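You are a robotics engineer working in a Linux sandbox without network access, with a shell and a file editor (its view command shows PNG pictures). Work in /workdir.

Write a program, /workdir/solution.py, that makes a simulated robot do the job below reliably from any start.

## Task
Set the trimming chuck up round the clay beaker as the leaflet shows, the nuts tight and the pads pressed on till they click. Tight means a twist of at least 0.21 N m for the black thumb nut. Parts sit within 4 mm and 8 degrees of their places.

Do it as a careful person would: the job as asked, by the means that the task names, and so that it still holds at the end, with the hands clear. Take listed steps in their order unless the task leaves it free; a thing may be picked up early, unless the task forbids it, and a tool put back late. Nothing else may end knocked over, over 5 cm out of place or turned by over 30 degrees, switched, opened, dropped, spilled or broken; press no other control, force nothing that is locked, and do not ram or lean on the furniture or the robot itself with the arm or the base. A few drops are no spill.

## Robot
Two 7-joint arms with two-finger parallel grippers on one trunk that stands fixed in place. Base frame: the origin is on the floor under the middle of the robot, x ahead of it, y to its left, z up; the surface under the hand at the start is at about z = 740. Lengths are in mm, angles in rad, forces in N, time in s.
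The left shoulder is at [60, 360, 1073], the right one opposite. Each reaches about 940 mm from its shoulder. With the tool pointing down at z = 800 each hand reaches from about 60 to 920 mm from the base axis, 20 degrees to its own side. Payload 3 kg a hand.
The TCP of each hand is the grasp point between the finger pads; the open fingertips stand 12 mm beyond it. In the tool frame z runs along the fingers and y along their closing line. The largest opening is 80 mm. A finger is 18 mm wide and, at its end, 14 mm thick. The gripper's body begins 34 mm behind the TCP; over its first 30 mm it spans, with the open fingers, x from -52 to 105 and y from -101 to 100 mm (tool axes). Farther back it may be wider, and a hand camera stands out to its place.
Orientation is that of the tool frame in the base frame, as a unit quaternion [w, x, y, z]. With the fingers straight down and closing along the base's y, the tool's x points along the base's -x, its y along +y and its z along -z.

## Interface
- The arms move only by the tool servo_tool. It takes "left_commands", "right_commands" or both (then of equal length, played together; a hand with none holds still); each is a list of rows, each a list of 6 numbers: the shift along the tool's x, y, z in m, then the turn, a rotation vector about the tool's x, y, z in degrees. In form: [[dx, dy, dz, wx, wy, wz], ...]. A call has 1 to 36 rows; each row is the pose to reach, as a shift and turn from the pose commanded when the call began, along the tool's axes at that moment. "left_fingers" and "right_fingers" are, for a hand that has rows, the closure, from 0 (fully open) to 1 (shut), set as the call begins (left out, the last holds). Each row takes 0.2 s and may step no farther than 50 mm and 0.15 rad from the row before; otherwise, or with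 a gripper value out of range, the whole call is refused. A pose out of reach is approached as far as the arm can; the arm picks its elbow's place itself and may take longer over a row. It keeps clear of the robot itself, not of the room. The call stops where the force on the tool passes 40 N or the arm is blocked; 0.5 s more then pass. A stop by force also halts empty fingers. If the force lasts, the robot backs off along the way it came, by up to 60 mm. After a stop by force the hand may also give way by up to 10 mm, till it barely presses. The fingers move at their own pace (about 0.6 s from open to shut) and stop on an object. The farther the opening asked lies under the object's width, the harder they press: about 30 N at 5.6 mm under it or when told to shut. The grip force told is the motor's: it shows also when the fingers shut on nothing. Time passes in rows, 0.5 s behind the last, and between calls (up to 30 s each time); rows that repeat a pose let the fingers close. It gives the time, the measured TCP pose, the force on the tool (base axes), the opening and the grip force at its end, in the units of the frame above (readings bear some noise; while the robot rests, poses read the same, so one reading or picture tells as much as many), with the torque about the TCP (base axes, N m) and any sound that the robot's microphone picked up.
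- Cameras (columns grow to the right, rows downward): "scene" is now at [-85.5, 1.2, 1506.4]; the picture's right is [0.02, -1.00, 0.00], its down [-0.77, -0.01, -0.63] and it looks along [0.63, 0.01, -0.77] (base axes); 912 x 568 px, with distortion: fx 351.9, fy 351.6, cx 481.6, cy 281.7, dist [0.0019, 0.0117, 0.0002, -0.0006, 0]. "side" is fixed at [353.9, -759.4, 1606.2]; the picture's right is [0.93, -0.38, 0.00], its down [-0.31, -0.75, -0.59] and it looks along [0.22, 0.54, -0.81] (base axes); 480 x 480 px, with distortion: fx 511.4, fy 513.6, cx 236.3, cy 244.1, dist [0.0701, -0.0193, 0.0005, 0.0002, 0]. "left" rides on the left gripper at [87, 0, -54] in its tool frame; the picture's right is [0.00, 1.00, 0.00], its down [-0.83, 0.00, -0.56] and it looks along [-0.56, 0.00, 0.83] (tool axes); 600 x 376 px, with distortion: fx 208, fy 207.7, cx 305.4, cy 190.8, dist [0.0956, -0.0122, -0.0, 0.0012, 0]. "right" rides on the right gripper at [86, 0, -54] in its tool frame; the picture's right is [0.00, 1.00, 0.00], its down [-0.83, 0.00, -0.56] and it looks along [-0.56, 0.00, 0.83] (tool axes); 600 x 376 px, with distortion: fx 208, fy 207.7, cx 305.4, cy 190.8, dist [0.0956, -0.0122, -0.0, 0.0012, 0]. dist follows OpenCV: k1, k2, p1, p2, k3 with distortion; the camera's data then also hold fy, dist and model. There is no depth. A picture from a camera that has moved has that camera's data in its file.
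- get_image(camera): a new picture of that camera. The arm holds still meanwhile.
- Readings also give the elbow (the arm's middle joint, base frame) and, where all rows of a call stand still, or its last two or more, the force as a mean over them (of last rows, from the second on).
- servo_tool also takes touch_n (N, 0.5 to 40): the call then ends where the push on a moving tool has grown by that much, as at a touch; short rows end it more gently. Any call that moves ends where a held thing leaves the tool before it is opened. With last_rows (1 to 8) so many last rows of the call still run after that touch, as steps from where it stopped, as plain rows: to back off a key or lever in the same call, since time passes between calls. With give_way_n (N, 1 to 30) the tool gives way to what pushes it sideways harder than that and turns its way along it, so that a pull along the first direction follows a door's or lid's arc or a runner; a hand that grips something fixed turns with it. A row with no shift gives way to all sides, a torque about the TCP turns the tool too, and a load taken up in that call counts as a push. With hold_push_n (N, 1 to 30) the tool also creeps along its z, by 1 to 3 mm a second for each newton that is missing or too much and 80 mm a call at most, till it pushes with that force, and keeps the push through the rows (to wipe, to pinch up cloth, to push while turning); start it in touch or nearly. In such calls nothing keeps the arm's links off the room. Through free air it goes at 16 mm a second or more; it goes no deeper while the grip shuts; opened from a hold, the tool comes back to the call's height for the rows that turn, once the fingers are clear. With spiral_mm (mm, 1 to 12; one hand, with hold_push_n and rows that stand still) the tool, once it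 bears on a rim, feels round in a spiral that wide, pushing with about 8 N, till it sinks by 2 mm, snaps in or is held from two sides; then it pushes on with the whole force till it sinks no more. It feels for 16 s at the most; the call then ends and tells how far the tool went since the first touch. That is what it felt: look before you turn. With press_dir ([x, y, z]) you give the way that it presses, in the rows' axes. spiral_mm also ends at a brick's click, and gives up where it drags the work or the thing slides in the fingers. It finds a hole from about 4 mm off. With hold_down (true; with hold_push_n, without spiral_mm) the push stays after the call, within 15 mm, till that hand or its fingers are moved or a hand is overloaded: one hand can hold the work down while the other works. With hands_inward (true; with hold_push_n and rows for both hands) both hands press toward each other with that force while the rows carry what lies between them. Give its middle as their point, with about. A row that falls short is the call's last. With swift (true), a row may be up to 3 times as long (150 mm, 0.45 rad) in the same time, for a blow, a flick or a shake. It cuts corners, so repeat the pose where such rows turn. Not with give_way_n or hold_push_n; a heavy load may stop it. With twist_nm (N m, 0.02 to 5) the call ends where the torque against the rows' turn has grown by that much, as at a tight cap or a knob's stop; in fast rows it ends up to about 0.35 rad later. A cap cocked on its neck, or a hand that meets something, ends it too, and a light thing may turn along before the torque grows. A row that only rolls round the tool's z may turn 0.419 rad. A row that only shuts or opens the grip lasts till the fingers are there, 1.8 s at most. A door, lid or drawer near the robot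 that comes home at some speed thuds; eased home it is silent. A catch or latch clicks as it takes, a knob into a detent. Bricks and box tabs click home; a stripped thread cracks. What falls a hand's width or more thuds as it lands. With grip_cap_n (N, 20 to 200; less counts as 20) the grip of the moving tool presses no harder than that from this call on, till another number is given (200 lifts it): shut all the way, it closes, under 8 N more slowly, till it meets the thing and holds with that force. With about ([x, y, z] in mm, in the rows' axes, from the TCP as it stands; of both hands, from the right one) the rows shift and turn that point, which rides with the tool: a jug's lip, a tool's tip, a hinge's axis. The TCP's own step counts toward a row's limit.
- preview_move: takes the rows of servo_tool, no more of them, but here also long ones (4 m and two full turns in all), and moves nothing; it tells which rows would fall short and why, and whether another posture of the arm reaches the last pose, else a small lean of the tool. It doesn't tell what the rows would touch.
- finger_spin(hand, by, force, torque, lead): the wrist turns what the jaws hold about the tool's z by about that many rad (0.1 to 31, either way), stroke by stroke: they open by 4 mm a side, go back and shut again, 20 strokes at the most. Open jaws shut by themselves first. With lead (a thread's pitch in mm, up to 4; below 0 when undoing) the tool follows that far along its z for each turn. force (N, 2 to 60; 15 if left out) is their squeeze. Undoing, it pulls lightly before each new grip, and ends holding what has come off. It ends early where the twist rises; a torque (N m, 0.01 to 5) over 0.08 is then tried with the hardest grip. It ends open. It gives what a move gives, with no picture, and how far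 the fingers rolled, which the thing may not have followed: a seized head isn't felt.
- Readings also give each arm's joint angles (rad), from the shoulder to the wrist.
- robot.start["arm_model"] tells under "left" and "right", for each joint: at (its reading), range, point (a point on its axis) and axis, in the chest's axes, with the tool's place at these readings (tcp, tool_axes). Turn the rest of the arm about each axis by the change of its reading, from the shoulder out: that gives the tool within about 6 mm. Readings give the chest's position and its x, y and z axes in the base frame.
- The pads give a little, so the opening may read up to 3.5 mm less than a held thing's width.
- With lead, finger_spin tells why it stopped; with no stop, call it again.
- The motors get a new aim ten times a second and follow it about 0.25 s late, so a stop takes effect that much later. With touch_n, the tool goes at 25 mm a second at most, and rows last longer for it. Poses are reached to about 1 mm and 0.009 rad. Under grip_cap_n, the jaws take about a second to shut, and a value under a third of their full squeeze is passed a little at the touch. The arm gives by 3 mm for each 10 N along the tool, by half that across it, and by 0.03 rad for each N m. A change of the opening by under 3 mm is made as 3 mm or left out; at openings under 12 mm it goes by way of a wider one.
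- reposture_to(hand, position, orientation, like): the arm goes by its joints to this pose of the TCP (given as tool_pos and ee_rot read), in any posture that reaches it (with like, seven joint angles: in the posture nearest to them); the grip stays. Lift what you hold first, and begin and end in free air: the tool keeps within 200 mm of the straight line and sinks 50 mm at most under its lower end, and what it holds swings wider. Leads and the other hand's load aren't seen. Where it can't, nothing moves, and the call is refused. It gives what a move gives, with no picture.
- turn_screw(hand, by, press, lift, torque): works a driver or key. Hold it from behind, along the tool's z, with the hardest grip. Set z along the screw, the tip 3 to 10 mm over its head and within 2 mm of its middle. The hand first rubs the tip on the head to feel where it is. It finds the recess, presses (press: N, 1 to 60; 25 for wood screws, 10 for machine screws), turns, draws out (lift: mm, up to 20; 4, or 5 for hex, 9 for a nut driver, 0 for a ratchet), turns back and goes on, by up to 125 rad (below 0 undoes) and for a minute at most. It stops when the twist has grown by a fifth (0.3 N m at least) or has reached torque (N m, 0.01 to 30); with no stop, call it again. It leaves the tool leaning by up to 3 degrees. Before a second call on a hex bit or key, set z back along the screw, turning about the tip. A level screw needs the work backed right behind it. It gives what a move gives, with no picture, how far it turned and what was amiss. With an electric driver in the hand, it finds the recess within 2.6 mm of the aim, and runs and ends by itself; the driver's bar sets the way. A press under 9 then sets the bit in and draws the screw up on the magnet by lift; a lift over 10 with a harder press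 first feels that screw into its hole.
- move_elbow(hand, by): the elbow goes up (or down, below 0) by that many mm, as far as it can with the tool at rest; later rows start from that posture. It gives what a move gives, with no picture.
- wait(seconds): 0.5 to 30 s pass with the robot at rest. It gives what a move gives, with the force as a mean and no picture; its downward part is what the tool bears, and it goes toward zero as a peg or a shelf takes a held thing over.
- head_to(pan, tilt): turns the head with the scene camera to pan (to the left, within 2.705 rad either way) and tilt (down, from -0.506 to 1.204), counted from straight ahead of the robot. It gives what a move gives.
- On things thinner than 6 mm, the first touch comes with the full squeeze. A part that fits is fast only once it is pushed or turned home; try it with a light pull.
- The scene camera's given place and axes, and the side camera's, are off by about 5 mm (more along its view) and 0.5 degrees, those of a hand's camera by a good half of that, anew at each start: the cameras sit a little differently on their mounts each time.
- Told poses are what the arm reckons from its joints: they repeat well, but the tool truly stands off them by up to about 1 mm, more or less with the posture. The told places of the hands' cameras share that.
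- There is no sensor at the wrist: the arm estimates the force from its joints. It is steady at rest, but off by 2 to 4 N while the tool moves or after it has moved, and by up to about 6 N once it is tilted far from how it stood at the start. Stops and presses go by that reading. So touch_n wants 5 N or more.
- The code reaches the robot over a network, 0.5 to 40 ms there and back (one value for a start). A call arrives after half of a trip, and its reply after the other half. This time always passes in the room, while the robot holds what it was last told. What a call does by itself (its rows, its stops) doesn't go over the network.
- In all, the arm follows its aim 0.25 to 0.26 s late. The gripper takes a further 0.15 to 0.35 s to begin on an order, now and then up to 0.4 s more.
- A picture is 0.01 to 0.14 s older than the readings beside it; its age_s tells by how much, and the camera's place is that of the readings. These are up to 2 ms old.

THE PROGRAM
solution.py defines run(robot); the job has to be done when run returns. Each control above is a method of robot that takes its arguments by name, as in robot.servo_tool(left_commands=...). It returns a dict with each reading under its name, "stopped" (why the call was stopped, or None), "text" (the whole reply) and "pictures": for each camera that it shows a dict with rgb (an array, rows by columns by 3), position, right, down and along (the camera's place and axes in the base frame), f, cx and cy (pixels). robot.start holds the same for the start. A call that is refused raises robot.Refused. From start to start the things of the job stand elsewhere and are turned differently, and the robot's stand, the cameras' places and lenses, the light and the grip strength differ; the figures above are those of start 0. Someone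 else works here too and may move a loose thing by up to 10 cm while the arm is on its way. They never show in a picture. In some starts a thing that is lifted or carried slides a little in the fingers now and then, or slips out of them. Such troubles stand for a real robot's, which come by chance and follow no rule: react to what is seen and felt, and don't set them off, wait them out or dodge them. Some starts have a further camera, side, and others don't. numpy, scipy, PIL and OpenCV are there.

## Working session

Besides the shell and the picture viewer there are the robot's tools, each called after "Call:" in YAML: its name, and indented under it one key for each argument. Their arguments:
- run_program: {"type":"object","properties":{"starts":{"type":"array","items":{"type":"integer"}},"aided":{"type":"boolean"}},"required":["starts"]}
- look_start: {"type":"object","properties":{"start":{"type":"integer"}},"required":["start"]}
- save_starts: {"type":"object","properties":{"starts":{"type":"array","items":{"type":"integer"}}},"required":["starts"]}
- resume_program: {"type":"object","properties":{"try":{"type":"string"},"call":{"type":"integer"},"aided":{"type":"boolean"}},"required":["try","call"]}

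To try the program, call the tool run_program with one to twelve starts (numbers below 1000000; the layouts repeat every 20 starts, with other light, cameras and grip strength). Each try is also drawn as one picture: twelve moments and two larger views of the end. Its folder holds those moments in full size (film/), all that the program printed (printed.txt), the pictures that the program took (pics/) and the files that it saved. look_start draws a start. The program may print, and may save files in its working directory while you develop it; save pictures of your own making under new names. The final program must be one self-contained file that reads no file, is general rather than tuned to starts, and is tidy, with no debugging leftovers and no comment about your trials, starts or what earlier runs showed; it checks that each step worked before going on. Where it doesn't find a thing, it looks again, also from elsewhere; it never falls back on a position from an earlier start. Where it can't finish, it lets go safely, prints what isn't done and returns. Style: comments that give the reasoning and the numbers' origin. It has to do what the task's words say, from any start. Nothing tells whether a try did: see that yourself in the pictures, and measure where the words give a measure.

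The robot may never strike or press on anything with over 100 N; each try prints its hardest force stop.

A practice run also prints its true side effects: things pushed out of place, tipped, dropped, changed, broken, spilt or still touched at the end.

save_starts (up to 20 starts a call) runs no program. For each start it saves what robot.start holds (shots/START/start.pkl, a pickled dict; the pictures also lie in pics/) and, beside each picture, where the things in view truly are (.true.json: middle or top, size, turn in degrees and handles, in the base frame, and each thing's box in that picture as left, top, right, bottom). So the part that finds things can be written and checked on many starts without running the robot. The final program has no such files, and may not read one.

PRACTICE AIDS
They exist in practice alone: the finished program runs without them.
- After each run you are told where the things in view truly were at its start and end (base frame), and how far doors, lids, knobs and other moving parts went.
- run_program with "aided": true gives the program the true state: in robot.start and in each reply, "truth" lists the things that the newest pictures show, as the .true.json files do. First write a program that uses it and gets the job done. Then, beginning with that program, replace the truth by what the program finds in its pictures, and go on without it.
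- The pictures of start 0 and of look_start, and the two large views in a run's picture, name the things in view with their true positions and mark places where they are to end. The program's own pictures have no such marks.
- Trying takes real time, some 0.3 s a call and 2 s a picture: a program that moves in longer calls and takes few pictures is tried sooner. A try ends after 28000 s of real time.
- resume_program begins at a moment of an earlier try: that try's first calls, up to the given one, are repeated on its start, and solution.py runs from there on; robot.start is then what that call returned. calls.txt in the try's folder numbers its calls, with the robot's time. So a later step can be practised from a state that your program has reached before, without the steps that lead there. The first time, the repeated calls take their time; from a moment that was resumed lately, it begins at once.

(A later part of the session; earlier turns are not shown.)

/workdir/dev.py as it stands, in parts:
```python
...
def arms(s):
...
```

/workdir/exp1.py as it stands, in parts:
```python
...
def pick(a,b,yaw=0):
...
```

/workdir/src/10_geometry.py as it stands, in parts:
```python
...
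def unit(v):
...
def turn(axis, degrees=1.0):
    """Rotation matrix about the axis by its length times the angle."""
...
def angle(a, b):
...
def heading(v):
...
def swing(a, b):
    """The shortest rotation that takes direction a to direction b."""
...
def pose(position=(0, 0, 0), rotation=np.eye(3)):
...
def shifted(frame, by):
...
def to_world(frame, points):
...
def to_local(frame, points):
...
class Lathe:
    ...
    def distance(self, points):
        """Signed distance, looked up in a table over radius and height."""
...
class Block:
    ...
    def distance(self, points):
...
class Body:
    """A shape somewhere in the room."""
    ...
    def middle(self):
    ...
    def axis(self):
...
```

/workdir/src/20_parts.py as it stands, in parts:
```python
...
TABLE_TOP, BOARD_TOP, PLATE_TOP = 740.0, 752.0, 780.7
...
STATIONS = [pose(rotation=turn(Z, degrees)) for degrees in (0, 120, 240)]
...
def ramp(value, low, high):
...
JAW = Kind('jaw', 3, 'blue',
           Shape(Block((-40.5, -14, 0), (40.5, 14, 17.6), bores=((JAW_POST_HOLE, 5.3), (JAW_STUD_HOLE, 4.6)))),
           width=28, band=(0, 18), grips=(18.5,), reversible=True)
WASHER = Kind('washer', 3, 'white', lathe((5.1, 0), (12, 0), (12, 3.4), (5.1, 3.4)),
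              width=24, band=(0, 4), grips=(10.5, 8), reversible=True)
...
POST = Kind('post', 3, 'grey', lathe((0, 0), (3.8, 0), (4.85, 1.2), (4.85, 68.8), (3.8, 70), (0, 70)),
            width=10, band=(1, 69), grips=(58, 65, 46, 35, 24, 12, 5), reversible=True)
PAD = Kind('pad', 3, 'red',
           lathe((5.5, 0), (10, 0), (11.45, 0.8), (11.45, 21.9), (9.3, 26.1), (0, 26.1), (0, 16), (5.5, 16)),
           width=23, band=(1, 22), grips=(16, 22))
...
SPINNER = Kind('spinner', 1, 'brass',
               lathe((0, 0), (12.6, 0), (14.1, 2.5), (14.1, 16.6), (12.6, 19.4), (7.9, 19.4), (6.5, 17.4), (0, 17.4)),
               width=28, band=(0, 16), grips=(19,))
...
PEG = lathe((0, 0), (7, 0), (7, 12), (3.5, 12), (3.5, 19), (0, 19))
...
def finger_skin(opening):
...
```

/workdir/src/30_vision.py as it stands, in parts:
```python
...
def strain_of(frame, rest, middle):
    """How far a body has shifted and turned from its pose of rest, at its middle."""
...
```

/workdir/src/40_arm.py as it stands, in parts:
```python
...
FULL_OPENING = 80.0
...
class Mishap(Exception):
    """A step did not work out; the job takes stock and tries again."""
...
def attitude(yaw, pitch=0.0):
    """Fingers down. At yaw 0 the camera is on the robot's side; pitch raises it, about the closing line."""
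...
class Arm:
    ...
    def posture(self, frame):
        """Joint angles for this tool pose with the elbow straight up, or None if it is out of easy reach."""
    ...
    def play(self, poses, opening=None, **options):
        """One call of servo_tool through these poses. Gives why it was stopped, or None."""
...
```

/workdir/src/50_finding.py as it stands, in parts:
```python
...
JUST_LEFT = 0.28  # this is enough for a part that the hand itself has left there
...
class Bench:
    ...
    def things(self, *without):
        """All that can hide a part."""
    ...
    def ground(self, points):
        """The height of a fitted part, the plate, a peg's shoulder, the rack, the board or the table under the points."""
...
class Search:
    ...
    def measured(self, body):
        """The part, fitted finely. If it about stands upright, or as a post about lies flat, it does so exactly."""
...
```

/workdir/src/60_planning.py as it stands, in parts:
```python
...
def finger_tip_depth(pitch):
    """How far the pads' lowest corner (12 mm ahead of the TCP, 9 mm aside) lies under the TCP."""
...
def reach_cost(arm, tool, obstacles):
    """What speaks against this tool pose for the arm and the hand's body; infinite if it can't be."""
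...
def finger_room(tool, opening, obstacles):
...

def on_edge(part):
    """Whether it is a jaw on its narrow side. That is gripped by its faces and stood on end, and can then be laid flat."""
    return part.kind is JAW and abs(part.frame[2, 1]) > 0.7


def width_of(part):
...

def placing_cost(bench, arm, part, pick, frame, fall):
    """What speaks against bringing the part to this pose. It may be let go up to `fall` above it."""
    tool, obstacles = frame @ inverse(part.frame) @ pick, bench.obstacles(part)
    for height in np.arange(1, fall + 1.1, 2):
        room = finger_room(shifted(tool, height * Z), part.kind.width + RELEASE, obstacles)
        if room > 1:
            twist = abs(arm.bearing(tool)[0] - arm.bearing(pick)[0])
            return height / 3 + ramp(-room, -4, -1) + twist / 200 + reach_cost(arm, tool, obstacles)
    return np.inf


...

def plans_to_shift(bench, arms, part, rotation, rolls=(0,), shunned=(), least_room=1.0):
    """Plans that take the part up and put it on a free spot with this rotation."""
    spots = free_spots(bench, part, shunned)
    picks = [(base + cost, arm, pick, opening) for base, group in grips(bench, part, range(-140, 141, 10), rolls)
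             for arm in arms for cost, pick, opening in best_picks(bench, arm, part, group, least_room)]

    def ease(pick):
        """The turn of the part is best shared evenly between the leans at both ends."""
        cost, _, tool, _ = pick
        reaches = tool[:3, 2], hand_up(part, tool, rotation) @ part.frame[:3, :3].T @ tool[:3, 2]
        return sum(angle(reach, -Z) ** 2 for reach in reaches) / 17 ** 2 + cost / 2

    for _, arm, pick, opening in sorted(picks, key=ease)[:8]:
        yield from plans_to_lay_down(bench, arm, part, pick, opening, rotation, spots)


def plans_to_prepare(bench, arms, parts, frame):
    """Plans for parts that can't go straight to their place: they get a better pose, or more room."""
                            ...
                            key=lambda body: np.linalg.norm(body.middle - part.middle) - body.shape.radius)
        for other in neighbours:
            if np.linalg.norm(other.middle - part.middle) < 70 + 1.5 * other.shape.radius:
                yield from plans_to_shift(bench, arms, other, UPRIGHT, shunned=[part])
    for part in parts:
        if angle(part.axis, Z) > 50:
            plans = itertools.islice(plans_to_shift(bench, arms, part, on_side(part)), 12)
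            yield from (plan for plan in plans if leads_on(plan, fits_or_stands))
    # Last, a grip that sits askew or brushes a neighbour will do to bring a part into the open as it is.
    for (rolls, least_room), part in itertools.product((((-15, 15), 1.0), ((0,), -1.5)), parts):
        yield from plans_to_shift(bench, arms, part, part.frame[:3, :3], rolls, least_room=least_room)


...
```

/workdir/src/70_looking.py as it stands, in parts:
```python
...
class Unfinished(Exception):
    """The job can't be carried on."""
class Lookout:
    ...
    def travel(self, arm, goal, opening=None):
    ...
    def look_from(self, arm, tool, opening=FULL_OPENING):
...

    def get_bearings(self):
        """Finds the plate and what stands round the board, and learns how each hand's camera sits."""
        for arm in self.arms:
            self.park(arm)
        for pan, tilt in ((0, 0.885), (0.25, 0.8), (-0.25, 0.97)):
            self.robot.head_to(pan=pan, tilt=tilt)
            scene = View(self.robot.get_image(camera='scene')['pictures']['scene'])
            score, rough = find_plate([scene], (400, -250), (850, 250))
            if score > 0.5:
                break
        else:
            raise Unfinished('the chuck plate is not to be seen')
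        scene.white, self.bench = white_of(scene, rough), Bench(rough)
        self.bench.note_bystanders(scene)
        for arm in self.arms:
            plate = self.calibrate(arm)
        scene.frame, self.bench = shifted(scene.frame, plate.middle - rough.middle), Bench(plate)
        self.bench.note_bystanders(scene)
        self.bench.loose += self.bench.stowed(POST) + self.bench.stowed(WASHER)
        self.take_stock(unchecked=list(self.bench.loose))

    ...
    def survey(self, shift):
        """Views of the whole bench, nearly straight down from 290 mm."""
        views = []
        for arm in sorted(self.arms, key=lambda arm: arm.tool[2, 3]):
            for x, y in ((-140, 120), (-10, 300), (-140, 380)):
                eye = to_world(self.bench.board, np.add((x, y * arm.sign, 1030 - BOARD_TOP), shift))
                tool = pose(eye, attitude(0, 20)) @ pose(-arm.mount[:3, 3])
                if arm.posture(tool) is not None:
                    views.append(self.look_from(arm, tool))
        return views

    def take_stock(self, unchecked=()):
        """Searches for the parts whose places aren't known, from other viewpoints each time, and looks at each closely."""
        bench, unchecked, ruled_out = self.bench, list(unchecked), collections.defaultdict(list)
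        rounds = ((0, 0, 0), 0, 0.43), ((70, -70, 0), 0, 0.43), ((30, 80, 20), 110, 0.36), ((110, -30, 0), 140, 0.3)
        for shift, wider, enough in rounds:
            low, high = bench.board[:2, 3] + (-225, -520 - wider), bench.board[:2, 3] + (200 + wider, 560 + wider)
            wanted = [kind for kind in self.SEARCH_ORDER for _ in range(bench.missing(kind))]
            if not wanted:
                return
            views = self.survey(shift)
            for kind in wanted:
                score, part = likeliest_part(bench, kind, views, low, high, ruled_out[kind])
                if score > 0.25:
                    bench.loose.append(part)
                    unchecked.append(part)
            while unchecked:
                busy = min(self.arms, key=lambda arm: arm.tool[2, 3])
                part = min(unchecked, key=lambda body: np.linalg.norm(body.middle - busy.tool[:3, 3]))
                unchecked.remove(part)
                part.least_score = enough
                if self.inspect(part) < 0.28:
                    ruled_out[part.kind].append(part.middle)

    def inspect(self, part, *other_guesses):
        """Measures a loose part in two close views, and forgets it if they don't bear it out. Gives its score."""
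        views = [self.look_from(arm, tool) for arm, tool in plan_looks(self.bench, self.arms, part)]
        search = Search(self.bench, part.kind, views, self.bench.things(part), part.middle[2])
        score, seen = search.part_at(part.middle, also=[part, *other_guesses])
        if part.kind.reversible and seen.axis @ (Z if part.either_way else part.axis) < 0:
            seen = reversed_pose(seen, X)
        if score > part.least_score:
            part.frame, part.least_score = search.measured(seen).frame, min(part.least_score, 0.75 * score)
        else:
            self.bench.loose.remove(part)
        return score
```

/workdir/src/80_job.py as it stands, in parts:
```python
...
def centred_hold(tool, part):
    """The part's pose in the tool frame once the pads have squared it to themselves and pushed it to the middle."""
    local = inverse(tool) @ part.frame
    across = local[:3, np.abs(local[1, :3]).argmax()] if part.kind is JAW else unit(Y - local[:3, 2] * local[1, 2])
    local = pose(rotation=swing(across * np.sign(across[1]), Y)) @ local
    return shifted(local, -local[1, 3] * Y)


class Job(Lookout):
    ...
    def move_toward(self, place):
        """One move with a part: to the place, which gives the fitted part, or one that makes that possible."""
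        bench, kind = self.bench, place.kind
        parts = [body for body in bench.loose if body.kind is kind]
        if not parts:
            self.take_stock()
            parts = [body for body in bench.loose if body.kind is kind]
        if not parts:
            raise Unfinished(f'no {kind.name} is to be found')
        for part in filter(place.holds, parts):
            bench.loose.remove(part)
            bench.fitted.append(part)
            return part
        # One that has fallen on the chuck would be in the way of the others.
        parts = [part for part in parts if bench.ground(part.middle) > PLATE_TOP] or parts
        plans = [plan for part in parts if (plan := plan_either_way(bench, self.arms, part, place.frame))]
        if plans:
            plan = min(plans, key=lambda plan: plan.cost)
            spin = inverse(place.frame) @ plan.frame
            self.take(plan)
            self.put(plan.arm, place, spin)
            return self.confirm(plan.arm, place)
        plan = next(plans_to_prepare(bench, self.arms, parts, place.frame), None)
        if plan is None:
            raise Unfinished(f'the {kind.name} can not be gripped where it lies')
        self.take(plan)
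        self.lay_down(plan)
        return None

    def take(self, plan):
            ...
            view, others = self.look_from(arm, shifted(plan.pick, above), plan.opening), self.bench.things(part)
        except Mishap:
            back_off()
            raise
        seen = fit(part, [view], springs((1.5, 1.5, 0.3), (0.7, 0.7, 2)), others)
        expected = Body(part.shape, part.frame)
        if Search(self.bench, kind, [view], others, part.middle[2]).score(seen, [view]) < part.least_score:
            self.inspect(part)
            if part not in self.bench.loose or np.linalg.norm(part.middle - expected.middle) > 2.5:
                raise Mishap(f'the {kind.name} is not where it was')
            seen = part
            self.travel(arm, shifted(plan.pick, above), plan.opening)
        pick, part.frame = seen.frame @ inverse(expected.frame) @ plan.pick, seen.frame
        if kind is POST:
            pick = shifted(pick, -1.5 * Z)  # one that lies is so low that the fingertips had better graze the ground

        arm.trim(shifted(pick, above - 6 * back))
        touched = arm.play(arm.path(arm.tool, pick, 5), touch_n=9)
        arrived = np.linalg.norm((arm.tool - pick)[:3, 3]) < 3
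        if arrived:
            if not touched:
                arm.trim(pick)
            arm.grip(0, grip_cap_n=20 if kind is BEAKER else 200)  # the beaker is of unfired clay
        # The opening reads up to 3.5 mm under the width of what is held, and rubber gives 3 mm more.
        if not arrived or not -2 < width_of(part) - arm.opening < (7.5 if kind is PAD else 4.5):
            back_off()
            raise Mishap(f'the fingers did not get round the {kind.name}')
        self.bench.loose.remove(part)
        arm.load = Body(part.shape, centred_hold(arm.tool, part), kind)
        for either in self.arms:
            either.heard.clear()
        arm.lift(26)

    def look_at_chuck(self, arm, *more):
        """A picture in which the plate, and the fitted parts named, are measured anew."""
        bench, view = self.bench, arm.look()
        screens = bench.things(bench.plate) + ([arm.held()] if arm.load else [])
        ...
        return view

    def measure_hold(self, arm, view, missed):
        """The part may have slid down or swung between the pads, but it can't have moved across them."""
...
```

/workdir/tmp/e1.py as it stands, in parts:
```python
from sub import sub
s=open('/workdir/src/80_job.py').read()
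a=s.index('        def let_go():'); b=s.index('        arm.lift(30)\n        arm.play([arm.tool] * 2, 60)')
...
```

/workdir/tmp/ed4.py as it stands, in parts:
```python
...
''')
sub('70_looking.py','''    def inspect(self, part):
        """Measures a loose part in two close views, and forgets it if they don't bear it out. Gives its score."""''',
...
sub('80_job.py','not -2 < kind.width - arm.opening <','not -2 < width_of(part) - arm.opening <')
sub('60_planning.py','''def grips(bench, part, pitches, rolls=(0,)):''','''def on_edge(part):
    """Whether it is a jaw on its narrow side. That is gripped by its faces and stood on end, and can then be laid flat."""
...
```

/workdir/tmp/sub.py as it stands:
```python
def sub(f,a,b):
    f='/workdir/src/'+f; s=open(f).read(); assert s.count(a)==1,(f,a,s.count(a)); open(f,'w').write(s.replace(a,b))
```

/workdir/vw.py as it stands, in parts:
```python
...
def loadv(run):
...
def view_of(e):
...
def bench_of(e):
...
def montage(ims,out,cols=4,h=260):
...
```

View /workdir/tmp/h1.png

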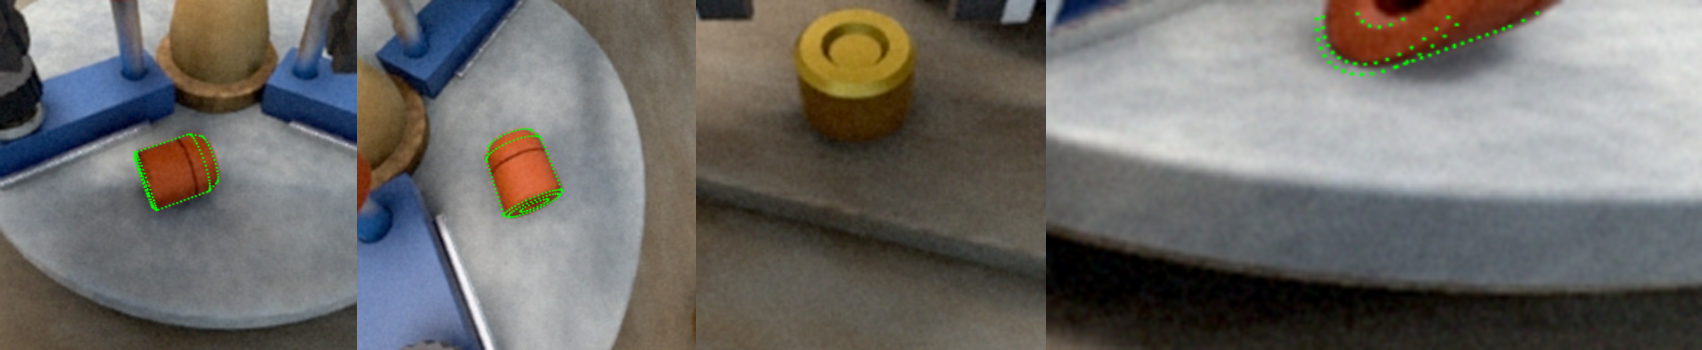

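```bash
cd /workdir && cat > tmp/e7.py <<'EOF'
from sub import sub
s=open('/workdir/src/60_planning.py').read()
a=s.index('def on_edge(part):'); b=s.index('def placing_cost(')
new='''def width_of(part, tool):
    """Its length if the fingers close along its axis, else its width."""
    return part.shape.high[2] if abs(part.axis @ tool[:3, 1]) > 0.7 else part.kind.width


def grips(bench, part, pitches, skews=(np.eye(4),), by_faces=False):
    """Ways to hold the part, in groups that differ only in the side from which the hand comes."""
    kind, frame, tilt = part.kind, part.frame, angle(part.axis, Z)
    if kind is JAW:
        centres, sides = [(x, 0, kind.grips[0]) for x in (0, 15, -15, 28, -28)], (0, 180)
        by_faces = abs(frame[2, 1]) > 0.7  # from its narrow side it is stood on end, and can then be laid flat
    else:
        # The sides include those from which a lying part can be held, or one that stands close by the rack.
        frame = pose(frame[:3, 3], swing(Z, part.axis) @ turn(Z, 90 + heading(part.axis if tilt > 5 else bench.board[:3, 0])))
        centres, sides = [(0, 0, height) for height in kind.grips], (0, 180) if by_faces else range(0, 360, 15)
    if by_faces:
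        frame = frame @ pose(kind.shape.middle, turn(X, -90 * np.sign(frame[2, 1]))) @ pose((kind.width / 2 - kind.band[1]) * Z)
    choices = [((pitch / 17) ** 2 + 0.6 * rank, centre, pitch) for rank, centre in enumerate(centres) for pitch in pitches]
    for cost, centre, pitch in sorted(choices):
        group = []
        for side, skew in itertools.product(sides, skews):
            tool = frame @ pose(centre + (finger_tip_depth(pitch) - 12) * Z, attitude(side, pitch)) @ skew
            lean = angle(tool[:3, 2], -Z)
            if lean > 62 or abs(tool[2, 1]) > 0.45:
                continue
            tips = to_world(tool, finger_skin(round(width_of(part, tool) + 10)))
            tool[2, 3] += max(0, 1.2 - np.min(tips[:, 2] - np.minimum(bench.ground(tips), part.middle[2] + 6)))
            line = to_local(tool, to_world(frame, np.linspace(*[(*centre[:2], end) for end in kind.band], 50)))
            held = np.mean((np.abs(line[:, 0]) < 9) & (line[:, 2] > -7) & (line[:, 2] < 12)) * np.ptp(kind.band)
            if held > min(4.5, 0.55 * np.ptp(kind.band)):
                group.append((lean / 40 + 2 * (1 - min(held / min(10, np.ptp(kind.band)), 1)), tool))
        yield cost, group


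def best_picks(bench, arm, part, group, least_room=1.0):
    """The two cheapest tool poses of the group that the arm can take, as (cost, tool, opening)."""
    obstacles, near = bench.obstacles(), bench.things(part) + bench.bystanders + bench.floors[1:]
    if part.kind is WASHER:
        near = [body for body in near if body.shape is not PEG or np.linalg.norm(body.middle - part.middle) > 20]
    picks = []
    for cost, tool in group:
        rooms = [(finger_room(tool, width_of(part, tool) + spare, near), spare) for spare in (12, 6)]
        # The pads may land up to a millimetre off, on a neighbour as on the part itself.
        room, spare = max(rooms, key=lambda pair: min(pair[0], pair[1] / 2))
        if room > least_room:
            cost += 2 * ramp(-min(room, spare / 2), -5, -1) + reach_cost(arm, tool, obstacles)
            cost += 2 * sum(np.linalg.norm(strain_of(tool, failed, np.zeros(3))) < 25 for failed in bench.failed_picks)
            picks.append((cost, tool, width_of(part, tool) + spare))
    return sorted([pick for pick in picks if pick[0] < np.inf], key=lambda pick: pick[0])[:2]


'''
open('/workdir/src/60_planning.py','w').write(s[:a]+new+s[b:])
sub('60_planning.py','def plans_to_shift(bench, arms, part, rotation, rolls=(0,), shunned=(), least_room=1.0):','def plans_to_shift(bench, arms, part, rotation, shunned=(), least_room=1.0, **manner):')
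sub('60_planning.py','range(-140, 141, 10), rolls)','range(-140, 141, 10), **manner)')
sub('60_planning.py','''    # Last, a grip that sits askew or brushes a neighbour will do to bring a part into the open as it is.
    for (rolls, least_room), part in itertools.product((((-15, 15), 1.0), ((0,), -1.5)), parts):
        yield from plans_to_shift(bench, arms, part, part.frame[:3, :3], rolls, least_room=least_room)
''','''    # Last, to bring a part into the open as it is, the fingers may take it by its ends, sit askew or brush a neighbour.
    skews = [pose(rotation=turn(X, roll)) for roll in (15, -15)] + [pose(aside * X) for aside in (7, -7)]
    for manner, part in itertools.product(({'by_faces': True}, {'skews': skews}, {'least_room': -1.5}), parts):
        if part.kind in (PAD, SPINNER) or 'by_faces' not in manner:
            yield from plans_to_shift(bench, arms, part, part.frame[:3, :3], **manner)
''')
sub('80_job.py','''    across = local[:3, np.abs(local[1, :3]).argmax()] if part.kind is JAW else unit(Y - local[:3, 2] * local[1, 2])
    local = pose(rotation=swing(across * np.sign(across[1]), Y)) @ local
    return shifted(local, -local[1, 3] * Y)
''','''    flat = part.kind is JAW or abs(local[1, 2]) > 0.7
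    across = local[:3, np.abs(local[1, :3]).argmax()] if flat else unit(Y - local[:3, 2] * local[1, 2])
    local = pose(rotation=swing(across * np.sign(across[1]), Y)) @ local
    return shifted(local, -to_world(local, part.shape.middle) * Y)
''')
sub('80_job.py','width_of(part) - arm.opening','width_of(part, pick) - arm.opening')
sub('80_job.py','''            raise Unfinished(f'the {kind.name} can not be gripped where it lies')
''','''            for part in parts:  # it may have been seen wrongly, so it is sought anew, with less trust in this place
                bench.loose.remove(part)
                bench.failed_picks += [pose(part.middle)] * 3
            raise Mishap(f'the {kind.name} can not be gripped where it seems to lie')
''')
sub('70_looking.py','''        """Views of the whole bench, nearly straight down from 290 mm."""
        views = []
        for arm in sorted(self.arms, key=lambda arm: arm.tool[2, 3]):
            for x, y in ((-140, 120), (-10, 300), (-140, 380)):
                eye = to_world(self.bench.board, np.add((x, y * arm.sign, 1030 - BOARD_TOP), shift))
                tool = pose(eye, attitude(0, 20)) @ pose(-arm.mount[:3, 3])
                if arm.posture(tool) is not None:
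                    views.append(self.look_from(arm, tool))
        return views
''','''        """Views of the whole bench, nearly straight down from 290 mm, and closer ones of the chuck once work has begun."""
        views, board = [], self.bench.board
        for arm in sorted(self.arms, key=lambda arm: arm.tool[2, 3]):
            tools = [pose(to_world(board, (10, 0, 175)) + shift / 3, attitude(-90 * arm.sign))] if self.bench.fitted else []
            for x, y in ((-140, 120), (-10, 300), (-140, 380)):
                eye = to_world(board, (x, y * arm.sign, 278)) + shift
                tools.append(pose(eye, attitude(0, 20)) @ pose(-arm.mount[:3, 3]))
            views += [self.look_from(arm, tool) for tool in tools if arm.posture(tool) is not None]
        return views
''')
sub('70_looking.py','views = self.survey(shift)','views = self.survey(np.array(shift))')
EOF
./py tmp/e7.py; grep -n "on_edge\|width_of" src/*.py; cat > tmp/g3.py <<'EOF'
from vw import *
for run,s,kind in (('028_start121',1,PAD),('028_start122',2,WASHER)):
    E=loadv(run); e=E[list(E)[-1]]; B=bench_of(e); A=arms(s); t0=time.time()
    parts=[b for b in B.loose if b.kind is kind]
    fr=pose([b for b in B.fitted if b.kind is POST][-1].frame[:3,3]+55*Z) if kind is PAD else B.plate.frame@STATIONS[2]@pose((94,0,19))
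    p=next(plans_to_prepare(B,A,parts,fr),None)
    print(p and (p.cost,p.arm.side,p.part.kind.name,p.opening,angle(p.pick[:3,2],-Z),to_local(p.pick,p.part.middle),p.part.axis@p.pick[:3,:3],p.frame[:3,3],centred_hold(p.pick,p.part)),time.time()-t0)
for x in (515,615,715):
  for y in (-75,0,75):
    print(x,y,[[a.posture(pose(np.array((x+10,y,927))+np.array(sh)/3,attitude(-90*a.sign))) is not None for a in A] for sh in ((0,0,0),(70,-70,0),(30,80,20),(110,-30,0))])
EOF
./py tmp/g3.py
```

```text
src/60_planning.py:45:def width_of(part, tool):
src/60_planning.py:70:            tips = to_world(tool, finger_skin(round(width_of(part, tool) + 10)))
src/60_planning.py:86:        rooms = [(finger_room(tool, width_of(part, tool) + spare, near), spare) for spare in (12, 6)]
src/60_planning.py:92:            picks.append((cost, tool, width_of(part, tool) + spare))
src/80_job.py:195:        if not arrived or not -2 < width_of(part, pick) - arm.opening < (7.5 if kind is PAD else 4.5):
(np.float64(1.024339583698822), 'left', 'pad', np.float64(38.1), np.float64(20.420583708391366), array([ 4.74, -0.  , 13.02]), array([-0., -1., -0.]), array([ 565.65, -123.07,  763.3 ]), array([[ 0.35, -0.94, -0.  ,  4.74],
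       [-0.  ,  0.  , -1.  , 13.05],
       [ 0.94,  0.35, -0.  , 13.02],
       [ 0.  ,  0.  ,  0.  ,  1.  ]])) 3.1736605167388916
(np.float64(1.482705287699572), 'right', 'washer', 30, np.float64(0.00046032019879880924), array([ 7.  ,  0.  , 11.51]), array([ 0.,  0., -1.]), array([519.23,  23.57, 782.  ]), array([[-0.5 ,  0.86,  0.  ,  7.  ],
       [ 0.86,  0.5 ,  0.  , -0.  ],
       [ 0.  ,  0.  , -1.  , 13.21],
       [ 0.  ,  0.  ,  0.  ,  1.  ]])) 1.9497668743133545
515 -75 [[True, True], [True, True], [True, True], [True, True]]
515 0 [[True, True], [True, True], [True, True], [True, True]]
515 75 [[True, True], [True, True], [True, True], [True, True]]
615 -75 [[True, True], [True, True], [True, True], [True, True]]
615 0 [[True, True], [True, True], [True, True], [True, True]]
615 75 [[True, True], [True, True], [True, True], [True, True]]
715 -75 [[False, True], [False, True], [True, True], [False, True]]
715 0 [[True, True], [True, True], [True, True], [False, True]]
715 75 [[True, False], [True, False], [True, False], [True, False]]
```

```bash
cd /workdir && awk '$1>=905' runs/028_start132/log.txt | grep -v "\. pic" | grep -v " \. servo.*[0-9] *$" | cut -c1-200 | head -70; ./py -c "
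from vw import *
E=loadv('028_start132'); l=None
for n,e in E.items():
    t=[t for t in e['truth'] if t['name']=='chuck plate']
    if t and (c:=(t[0]['centre'],t[0]['yaw']))!=l: print(n,l:=c,e['plate'][:2,3])
"
```

```text
 906    . servo l 12 t1539 [492.9  12.  892.4] F [-0.9 -0.1 -0.6] Tz-0.03 w79.9 y-0.23 {'left_fingers': 0.0} 
 908    = 0.28 post[493.8  11.9 816.9] t1 0.26@782 0.23@785 0.23@789 0.24@792
 908   !! Mishap('the post is not plainly in its place')
 908  !! Mishap('the post is not plainly in its place')
 908 > take_stock
 909  . servo l 3 t1545 [436.7  94.6 949.6] F [-0.2  1.1  0.4] Tz-0.05 w79.9 y-0.13 {'left_fingers': 0.0} 
 912  . servo l 6 t1549 [565.8 274.1 949.1] F [-0.3  0.6 -0.6] Tz0.00 w79.9 y-0.09 {'left_fingers': 0.0} 
 915  . servo l 4 t1551 [436.  354.4 948.4] F [ 0.5 -0.3 -1.7] Tz-0.01 w79.9 y-0.07 {'left_fingers': 0.0} 
 919  . move_ l 0 t1556 [ 379.4  579.3 1050.2] F [-1.8  2.   1. ] Tz0.01 w79.9 y0.00 {'hand': 'left', 'by': 200} 
 920  . servo r 12 t1559 [ 439.4 -141.8  944.7] F [-1.5 -2.2 -2. ] Tz0.09 w79.7 y-0.05 {'right_fingers': 0.0} 
 923  . servo r 6 t1562 [ 568.9 -322.8  946. ] F [-1.  -1.8 -0.5] Tz0.14 w79.7 y-0.21 {'right_fingers': 0.0} 
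 926  . servo r 4 t1565 [ 440.1 -402.   945.5] F [-2.2 -0.4  0. ] Tz0.18 w79.7 y0.52 {'right_fingers': 0.0} 
 928  > inspect post[581.6 -36.2 805.2] t87
 929   . servo r 14 t1600 [583.  -35.8 889.8] F [-2.  -1.8 -0.4] Tz0.03 w79.7 y89.68 {'right_fingers': 0.0} 
 934   . servo r 12 t1605 [581.9 -36.7 890.9] F [ 0.3 -1.6  0.1] Tz0.23 w79.7 y-0.23 {'right_fingers': 0.0} 
 937   = 0.37 post[581.6 -36.2 805.2] t87
 938  . servo r 6 t1610 [ 509.3 -211.7  946. ] F [ 0.3 -0.1  0.1] Tz0.15 w79.7 y-0.04 {'right_fingers': 0.0} 
 941  . servo r 6 t1612 [ 638.1 -392.   945.7] F [-1.3 -1.3 -1.1] Tz0.14 w79.7 y0.11 {'right_fingers': 0.0} 
 944  . servo r 4 t1616 [ 510.  -470.7  945.6] F [-1.3 -1.7 -0.6] Tz0.03 w79.7 y0.05 {'right_fingers': 0.0} 
 948  . servo l 15 t1623 [506.1  26.1 953. ] F [-0.5 -0.5 -0.9] Tz-0.07 w79.9 y-0.13 {'left_fingers': 0.0} 
 951  . servo l 6 t1627 [635.6 206.1 949.9] F [ 0.1  1.1 -1.8] Tz0.09 w79.9 y-0.21 {'left_fingers': 0.0} 
 954  . servo l 4 t1630 [506.6 284.  950. ] F [-1.8  0.7  0.1] Tz0.13 w79.9 y-0.11 {'left_fingers': 0.0} 
 956  > inspect post[490.9 -89.8 804.4] t91
 958   . servo r 14 t1668 [493.3 -88.8 881. ] F [ 0.2 -2.6  0.4] Tz0.23 w79.7 y-270.00 {'right_fingers': 0.0} 
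 962   . servo r 12 t1672 [490.7 -89.9 889.6] F [ 0.  -0.5 -0.3] Tz0.16 w79.7 y-179.89 {'right_fingers': 0.0} 
 965   = 0.43 post[491.6 -88.5 804.3] t90
 965 > move_toward post@[494.1  12.  781.9]
 965  > take left post at [491.6 -88.5 804.3] cost 1.4 lean 19 b 71 open 22 to [570.2 210.5 757.2]
 969   . servo l 18 t1693 [485.6 -54.  892.3] F [-3.   1.1 -0.8] Tz-0.04 w22.3 y-119.04 {'left_fingers': 0.72} 
 970   . servo l 1 t1694 [491.7 -88.3 882.5] F [-1.6 -0.1 -0.8] Tz-0.09 w22.3 y-125.26 {'left_fingers': 0.72} 
 973   last look 0.40 post[490.6 -89.  804.3] t90
 975   . servo l 3 t1699 [490.  -89.7 814.2] F [-2.5  1.4  1.4] Tz0.00 w22.6 y-126.81 {'touch_n': 9} 
 977   . servo l 1 t1701 [489.9 -89.8 814.5] F [-4.5  1.5  5.6] Tz-0.17 w0.0 y-127.39 {'grip_cap_n': 200, 'left_fingers': 1.0} 
 978   . servo l 1 t1702 [489.9 -89.7 814.5] F [-2.3  1.   0.4] Tz-0.17 w22.1 y-127.38 {'left_fingers': 0.72} 
 979   > inspect post[490.6 -89.  804.3] t90
 983    . servo r 14 t1714 [486.6 -88.3 877. ] F [-1.3 -2.8 -0.5] Tz0.09 w79.7 y-269.68 {'right_fingers': 0.0} 
 984    . servo r 1 t1715 [490.6 -89.7 880.3] F [-2.3 -0.2 -0.7] Tz0.03 w79.7 y-269.68 {'right_fingers': 0.0} 
 988    . servo r 12 t1719 [490.7 -88.7 890.5] F [-2.1 -0.4 -1. ] Tz0.22 w79.7 y-180.00 {'right_fingers': 0.0} 
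 991    = 0.27 post[490.6 -89.  804.3] t90
 991   !! Mishap('the fingers did not get round the post')
 991  !! Mishap('the fingers did not get round the post')
 991 > take_stock
 993  . servo r 18 t1727 [ 453.4 -127.1  931.5] F [ 0.2 -1.2 -1.6] Tz0.14 w79.7 y49.06 {'right_fingers': 0.0} 
 994  . servo r 7 t1729 [ 437.7 -142.7  946.5] F [-0.7 -1.2 -1.7] Tz0.26 w79.7 y0.30 {'right_fingers': 0.0} 
 997  . servo r 6 t1732 [ 568.4 -322.4  946.1] F [-1.2 -2.  -1.9] Tz0.10 w79.7 y0.11 {'right_fingers': 0.0} 
1000  . servo r 4 t1734 [ 437.7 -401.4  945.9] F [ 0.1 -2.2 -1.1] Tz0.09 w79.7 y0.00 {'right_fingers': 0.0} 
1004  . servo l 13 t1740 [436.2  94.4 948.2] F [-0.7  1.6 -1.2] Tz0.06 w79.7 y-0.21 {'left_fingers': 0.0} 
1007  . servo l 6 t1743 [565.6 275.6 949.2] F [-2.5 -0.5 -1.1] Tz-0.02 w79.7 y-0.09 {'left_fingers': 0.0} 
1010  . servo l 4 t1745 [435.4 354.7 950.2] F [ 0.9  1.5 -1.1] Tz0.03 w79.7 y-0.09 {'left_fingers': 0.0} 
1012  > inspect post[580.  -12.2 803.4] t86
1013   . servo l 14 t1780 [580.8 -11.2 889. ] F [-1.8  0.3  0.1] Tz-0.15 w79.7 y-89.92 {'left_fingers': 0.0} 
1018   . servo l 12 t1787 [580.1 -12.7 889. ] F [-1.   1.5  0. ] Tz-0.05 w79.7 y-0.00 {'left_fingers': 0.0} 
1021   = 0.27 post[580.  -12.2 803.4] t86
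1022  . servo l 3 t1791 [505.7  24.6 950.1] F [-1.4 -0.7  1.4] Tz-0.16 w79.7 y-0.09 {'left_fingers': 0.0} 
1025  . servo l 6 t1793 [636.  205.  949.3] F [-2.5  0.8  0.7] Tz0.03 w79.7 y0.21 {'left_fingers': 0.0} 
1028  . servo l 4 t1796 [505.1 285.1 948.6] F [-0.7  0.7  0.6] Tz-0.03 w79.7 y-0.09 {'left_fingers': 0.0} 
1032  . servo r 11 t1803 [ 510.3 -211.9  946.5] F [-0.3 -2.9  0. ] Tz0.14 w79.7 y-0.25 {'right_fingers': 0.0} 
1035  . servo r 6 t1805 [ 638.2 -392.8  946.9] F [-1.4 -2.5 -0.4] Tz0.05 w79.7 y-0.11 {'right_fingers': 0.0} 
1038  . servo r 4 t1808 [ 510.5 -471.1  946.3] F [-0.5 -1.7 -0.2] Tz0.13 w79.7 y-0.09 {'right_fingers': 0.0} 
1040  > inspect post[492.1 -82.3 804.3] t91
1041   . servo r 18 t1844 [490.  -82.4 881.2] F [-0.4 -1.4 -0.3] Tz0.20 w79.7 y-239.49 {'right_fingers': 0.0} 
1045   . servo r 12 t1849 [492.6 -81.9 890.1] F [-1.4 -0.8  0.4] Tz0.13 w79.7 y-149.87 {'right_fingers': 0.0} 
1046   . move_ r 0 t1850 [492.6 -81.7 890.4] F [-0.6 -1.   0.4] Tz0.09 w79.7 y-150.20 {'hand': 'right', 'by': 200} 
1049   = 0.33 post[492.1 -82.3 804.3] t91
1050  . servo r 18 t1858 [477.4 -69.9 933.9] F [-0.1 -1.8 -1.6] Tz0.05 w79.7 y79.31 {'right_fingers': 0.0} 
1051  . servo r 11 t1860 [468.2 -62.  966.5] F [ 0.2 -2.3 -2.2] Tz0.05 w79.7 y-0.09 {'right_fingers': 0.0} 
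1054  . servo r 6 t1863 [ 599.  -241.6  966.3] F [-0.3 -2.4 -1.7] Tz-0.03 w79.7 y0.11 {'right_fingers': 0.0} 
1057  . servo r 4 t1865 [ 468.3 -322.1  966.6] F [-0.5 -1.3 -0.9] Tz0.29 w79.7 y0.21 {'right_fingers': 0.0} 
1061  . servo l 11 t1872 [465.9 177.2 967.5] F [ 0.4 -0.2 -1.3] Tz-0.01 w79.7 y0.28 {'left_fingers': 0.0} 
1064  . servo l 6 t1876 [596.4 355.4 969.6] F [-0.1 -0.2  0.3] Tz-0.04 w79.7 y0.06 {'left_fingers': 0.0} 
7 ([515.0, -25.0, 789.0], -90.0) [521.08 -15.69]
705 ([515.0, -26.0, 789.0], -90.0) [515.51 -24.97]
833 ([516.0, -25.0, 789.0], -90.0) [515.92 -25.14]
1293 ([549.0, -14.0, 789.0], -86.0) [515.74 -25.03]
1367 ([553.0, -18.0, 789.0], -89.0) [515.74 -25.03]
```

```bash
cd /workdir && awk '$1>=1262 && $1<=1298' runs/028_start132/log.txt | cut -c1-260; cat > tmp/g4.py <<'EOF'
from vw import *
E=loadv('028_start132'); ims=[]; p=np.array([532,-80,797.])
for n in (911,922,933,937,940,950):
    v=view_of(E[n]); ims.append(v.rgb[::-1,::-1,::-1].copy())
montage(ims,'tmp/h1.png',3,376)
EOF
./py tmp/g4.py
```

```text
1262    . servo r 1 t2294 [583.  -34.9 879.4] F [-0.2 -2.5  0.6] Tz0.06 w79.9 y0.46  
1263    . servo r 2 t2295 [583.  -34.8 879.6] F [ 0.4 -3.1  0.6] Tz0.11 w79.9 y0.46  
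1264    . pic 192 right
1264    = 0.18 post[582.5 -35.1 804.3] t90
1264   !! Mishap('the fingers did not get round the post')
1264  !! Mishap('the fingers did not get round the post')
1264 > take_stock
1264 > move_toward post@[494.1  12.  781.9]
1264  > take right post at [582.5 -35.1 804.3] cost 3.3 lean 20 b 110 open 22 to [535.  175.5 756.8]
1265   . servo r 1 t2306 [583.  -34.5 883. ] F [-0.3 -1.2 -0.6] Tz0.17 w79.9 y0.46  
1266   . servo r 18 t2310 [579.9 -35.5 882.9] F [ 0.3 -1.7 -0.4] Tz0.17 w22.1 y-228.91 {'right_fingers': 0.72} 
1267   . servo r 8 t2312 [578.6 -34.9 883.4] F [-0.9 -2.4 -1.2] Tz0.02 w22.1 y-179.26 {'right_fingers': 0.72} 
1268   . servo r 5 t2314 [579.  -34.8 832.7] F [-0.4 -2.4  0.2] Tz0.04 w22.1 y-179.34  
1269   . servo r 2 t2315 [579.4 -34.8 832.6] F [-0.1 -2.3 -0.1] Tz0.07 w22.1 y-179.34  
1270   . pic 193 right
1270   last look 0.04 post[582.3 -35.7 804.3] t90
1270   > inspect post[582.5 -35.1 804.3] t90
1271    . servo r 3 t2316 [579.5 -35.2 882.6] F [-0.1 -3.  -2.1] Tz0.17 w22.1 y-179.34  
1272    . servo r 14 t2320 [582.4 -34.7 883.5] F [-0.4 -0.6 -1.1] Tz0.14 w79.4 y-269.92 {'right_fingers': 0.0} 
1273    . servo r 1 t2321 [583.  -35.  879.8] F [-0.8 -1.5  0.5] Tz0.24 w79.4 y-269.84  
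1274    . servo r 2 t2322 [583.  -35.1 879.5] F [-1.  -1.6 -0.3] Tz0.22 w79.4 y-269.84  
1275    . pic 194 right
1276    . servo r 1 t2322 [582.7 -35.1 889.8] F [-2.5 -1.5 -1.7] Tz0.03 w79.4 y-269.84  
1277    . servo r 12 t2325 [582.3 -34.7 889.9] F [-0.7  1.2 -0.6] Tz0.17 w79.4 y-0.23 {'right_fingers': 0.0} 
1278    . servo r 1 t2326 [582.3 -35.5 880.1] F [ 0.4 -1.1  1.2] Tz0.11 w79.4 y-0.11  
1279    . servo r 2 t2327 [582.2 -35.5 880.1] F [ 0.4 -1.1  0.9] Tz0.14 w79.4 y-0.11  
1280    . pic 195 right
1280    = 0.25 post[582.4 -35.3 804.3] t90
1281   . servo r 1 t2329 [583.  -35.8 882.2] F [-0.2 -1.  -1.2] Tz0.20 w79.4 y-0.11  
1282   . servo r 18 t2333 [580.  -35.6 882.9] F [-0.6 -2.1 -0.5] Tz0.14 w21.8 y-233.63 {'right_fingers': 0.72} 
1283   . servo r 8 t2335 [578.7 -34.6 883. ] F [ 0.6 -1.7 -1.5] Tz0.05 w21.8 y-179.68 {'right_fingers': 0.72} 
1284   . servo r 5 t2337 [579.1 -35.3 833.9] F [-0.5 -2.1 -1. ] Tz0.11 w21.8 y-179.21  
1285   . servo r 29 t2343 [579.9 -35.  824.2] F [-20.7  -3.3   1.4] Tz0.64 w21.4 y0.83  
1286   . servo r 3 t2344 [578.3 -34.6 823.4] F [-7.5 -1.4  2.8] Tz0.22 w21.6 y1.09 {'touch_n': 9} ["stopped in row 3 (right hand): the force on the tool changed by as much as was asked; the commanded pose now lies on the row's line, as far along as t"]
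1287   . servo r 1 t2345 [578.4 -34.5 823.4] F [-7.4 -1.4  2.9] Tz0.23 w21.6 y1.09 {'right_fingers': 0.72} 
1288   . servo r 4 t2346 [578.8 -34.6 839.5] F [-4.7  0.2 -4.1] Tz0.20 w21.8 y1.03  
1288   > inspect post[582.4 -35.3 804.3] t90
1289    . servo r 3 t2348 [580.6 -35.2 891.2] F [ 0.3  0.3 -0.9] Tz-0.05 w21.8 y0.96  
1290    . servo r 10 t2350 [582.1 -34.3 890.1] F [-0.4 -2.5  0.4] Tz0.06 w79.4 y60.16 {'right_fingers': 0.0} 
1291    . servo r 1 t2351 [582.9 -35.8 879.9] F [-0.8 -0.9  0.1] Tz0.21 w79.4 y59.90  
1292    . servo r 2 t2352 [582.9 -35.8 879.6] F [-0.1 -0.5 -0.2] Tz0.23 w79.4 y59.90  
1293    . pic 196 right
1294    . servo r 1 t2353 [582.5 -36.2 889.7] F [-1.7 -0.6 -1.5] Tz0.14 w79.4 y59.90  
1295    . servo r 12 t2356 [583.  -34.7 889.6] F [ 0.  -0.3 -0.1] Tz0.14 w79.4 y-210.13 {'right_fingers': 0.0} 
1296    . servo r 1 t2356 [582.  -35.4 879.8] F [ 0.3 -1.1  1.6] Tz0.30 w79.4 y-210.13  
1297    . servo r 2 t2357 [582.  -35.5 879.6] F [ 0.3 -1.2  1.4] Tz0.31 w79.4 y-210.13  
1298    . pic 197 right
1298    = 0.16 post[607.1 -25.7 854.4] t25
1298   !! Mishap('the fingers did not get round the post')
1298  !! Mishap('the fingers did not get round the post')
1298 > take_stock
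1298 > move_toward post@[494.1  12.  781.9]
1298  > take left post at [607.1 -25.7 854.4] cost 1.3 lean 20 b 5 open 22 to [494.1  12.  781.9]Traceback (most recent call last):
  File "/workdir/tmp/g4.py", line 4, in <module>
    v=view_of(E[n]); ims.append(v.rgb[::-1,::-1,::-1].copy())
              ~^^^
KeyError: 933
```

View /workdir/tmp/h1.png

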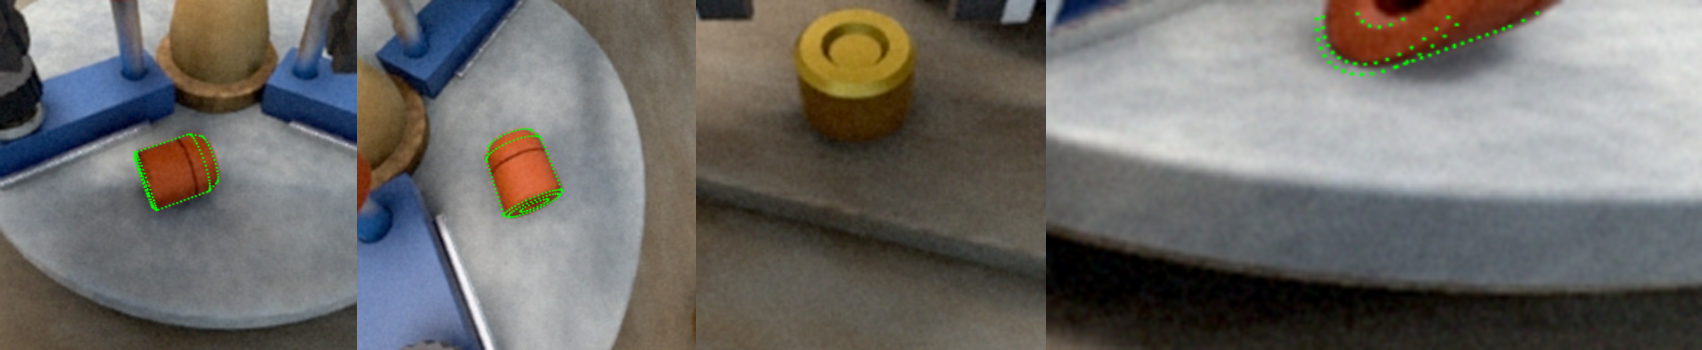

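```bash
cd /workdir && cat > tmp/e8.py <<'EOF'
from sub import sub
sub('80_job.py','''            if part not in self.bench.loose or np.linalg.norm(part.middle - expected.middle) > 2.5:
                raise Mishap(f'the {kind.name} is not where it was')
            seen = part
''','''            if part not in self.bench.loose or expected.distance(part.skin).max() > 3:
                raise Mishap(f'the {kind.name} is not where it was')
            seen = Body(part.shape, shifted(expected.frame, part.middle - expected.middle))
''')
sub('70_looking.py','''            part.frame, part.least_score = search.measured(seen).frame, min(part.least_score, 0.75 * score)
''','''            part.frame, part.least_score = search.measured(seen).frame, np.clip(0.75 * score, JUST_LEFT, part.least_score)
''')
s=open('/workdir/src/80_job.py').read()
a=s.index('    def look_at_chuck(self'); b=s.index('    def measure_hold(')
f=s[a:b]; open('/workdir/src/80_job.py','w').write(s[:a]+s[b:])
sub('70_looking.py','    def get_bearings(self):',f+'    def get_bearings(self):')
sub('70_looking.py','''            tools = [pose(to_world(board, (10, 0, 175)) + shift / 3, attitude(-90 * arm.sign))] if self.bench.fitted else []
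            for x, y in ((-140, 120), (-10, 300), (-140, 380)):
                eye = to_world(board, (x, y * arm.sign, 278)) + shift
                tools.append(pose(eye, attitude(0, 20)) @ pose(-arm.mount[:3, 3]))
            views += [self.look_from(arm, tool) for tool in tools if arm.posture(tool) is not None]
''','''            tool = pose(to_world(board, (10, 0, 175)) + shift / 3, attitude(-90 * arm.sign))
            if self.bench.fitted and arm.posture(tool) is not None:
                self.travel(arm, tool, FULL_OPENING)
                arm.play([arm.tool] * 2)
                views.append(self.look_at_chuck(arm))
            for x, y in ((-140, 120), (-10, 300), (-140, 380)):
                tool = pose(to_world(board, (x, y * arm.sign, 278)) + shift, attitude(0, 20)) @ pose(-arm.mount[:3, 3])
                if arm.posture(tool) is not None:
                    views.append(self.look_from(arm, tool))
''')
EOF
./py tmp/e8.py; (./py tmp/lt.py post,washer > tmp/lt.out 2>&1 &) ; sleep 575; cat tmp/lt.out
```

```text
25103 422 [  51. -132.    2.] 0 ok  true 0.76 d0.3 t0 #1 false 0.05 d95.1 t3 #0 [  19. -221.   13.] 1s | close 0.71 along -0.3 side 0.7 z -0.0 t0
25108 880 [  90. -300.   35.] 0 ok  true 0.68 d0.6 t0 #0 false - None 9s | close 0.59 along -0.0 side -0.2 z 0.0 t0
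26102 470 [ -27. -110.   32.] 0 ok  true 0.69 d0.3 t1 #2 false 0.06 d165.3 t1 #1 [  19. -268.   14.] 1s | close 0.73 along -0.3 side 0.0 z -0.0 t0
26104 1093 [ 16. -54.  41.] 79 BAD true 0.49 d7.2 t64 #4 false 0.50 d21.8 t50 #61 [  7. -38.  53.] 53s | close 0.46 along 15.8 side 0.3 z 1.2 t52
26105 978 [-8. 33. 75.] 23 ok  true 0.35 d9.5 t137 #66 false 0.35 d47.3 t5 #69 [33. 12. 65.] 50s | close 0.44 along -10.0 side 0.0 z -0.0 t0
26109 1108 [ 58. -55.  35.] 90 ok  true 0.60 d0.5 t90 #4 false 0.43 d44.3 t4 #29 [ 64. -23.  65.] 53s | close 0.56 along -0.3 side 0.1 z -0.2 t90
26110 440 [ 74. -50.  32.] 0 ok  true 0.71 d0.7 t1 #1 false 0.12 d180.8 t5 #0 [  16. -221.   14.] 1s | close 0.57 along -0.3 side -0.4 z -0.0 t0
26110 535 [  15. -170.   14.] 0 ok  true 0.80 d0.9 t0 #0 false - None 1s | close 0.81 along -0.3 side -0.7 z -0.0 t0
26111 428 [ -0. -62.  32.] 0 ok  true 0.75 d0.5 t1 #3 false 0.12 d208.3 t2 #2 [  19. -268.   14.] 1s | close 0.64 along -0.3 side 0.6 z 0.0 t0
26111 836 [  1. -62.  32.] 0 ok  true 0.74 d1.2 t1 #3 false 0.10 d109.4 t5 #0 [  18. -168.   14.] 1s | close 0.45 along -0.3 side 1.0 z 0.0 t0
26115 943 [  78. -136.   35.] 0 ok  true 0.67 d1.0 t1 #12 false 0.30 d121.7 t90 #9 [ -41. -111.   35.] 19s | close 0.57 along -0.0 side -0.3 z -0.0 t0
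26115 1023 [34. 55. 35.] 90 ok  true 0.70 d1.1 t90 #4 false 0.23 d63.5 t3 #2 [-20.  39.  65.] 11s | close 0.67 along -0.1 side -0.3 z -0.2 t90
27100 1020 [ 25. -56.  35.] 90 ok  true 0.45 d4.1 t90 #61 false 0.39 d35.6 t74 #62 [ -0. -32.  41.] 54s | close 0.48 along 22.6 side -0.6 z 3.3 t69
27100 1111 [-32.  59.  66.] 123 ok  true 0.59 d2.0 t59 #52 false 0.36 d22.2 t1 #73 [-54.  65.  65.] 53s | close 0.65 along 0.1 side -0.0 z 0.3 t58
27100 1387 [-21.  37.  65.] 180 ok  true 0.65 d1.3 t1 #3 false 0.20 d304.0 t1 #1 [  90. -245.   35.] 10s | close 0.62 along 0.3 side 0.3 z 0.0 t0
27107 419 [ 66. -77.  32.] 0 ok  true 0.61 d1.2 t1 #1 false 0.34 d84.1 t4 #63 [  3. -23.  42.] 7s | close 0.55 along -0.3 side 0.5 z -0.0 t0
27107 1045 [  80. -145.    5.] 90 ok  true 0.52 d2.4 t90 #4 false 0.36 d144.3 t80 #62 [ 30. -18.  51.] 46s | close 0.63 along -0.7 side -0.2 z -0.2 t90
27112 425 [  15. -220.   14.] 0 ok  true 0.70 d0.3 t2 #1 false 0.12 d49.3 t6 #0 [  12. -171.   14.] 1s | close 0.77 along -0.3 side 0.0 z 0.0 t0
27112 986 [ -38. -237.    5.] 90 ok  true 0.59 d0.5 t90 #52 false 0.39 d21.6 t90 #11 [ -51. -219.    5.] 50s | close 0.53 along -0.4 side 0.1 z -0.2 t90
27112 1026 [ -35. -217.    5.] 90 ok  true 0.64 d1.5 t90 #4 false 0.23 d132.0 t2 #1 [  90. -246.   35.] 10s | close 0.58 along 0.2 side -0.1 z -0.2 t90
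27112 1079 [ 45. -61.  35.] 90 ok  true 0.46 d2.0 t90 #4 false 0.37 d108.1 t4 #69 [-39.   1.  65.] 51s | close 0.65 along -0.4 side -0.5 z -0.2 t90
27112 1228 [ 45. -61.  35.] 90 ok  true 0.45 d1.5 t90 #4 false 0.38 d107.4 t3 #70 [-38.   0.  65.] 50s | close 0.55 along -0.2 side 0.2 z -0.2 t90
27112 1584 [-105. -201.    5.] 90 ok  true 0.63 d0.3 t90 #5 false 0.23 d193.4 t6 #3 [-20. -38.  66.] 11s | close 0.57 along 0.5 side -0.4 z -0.2 t90
```

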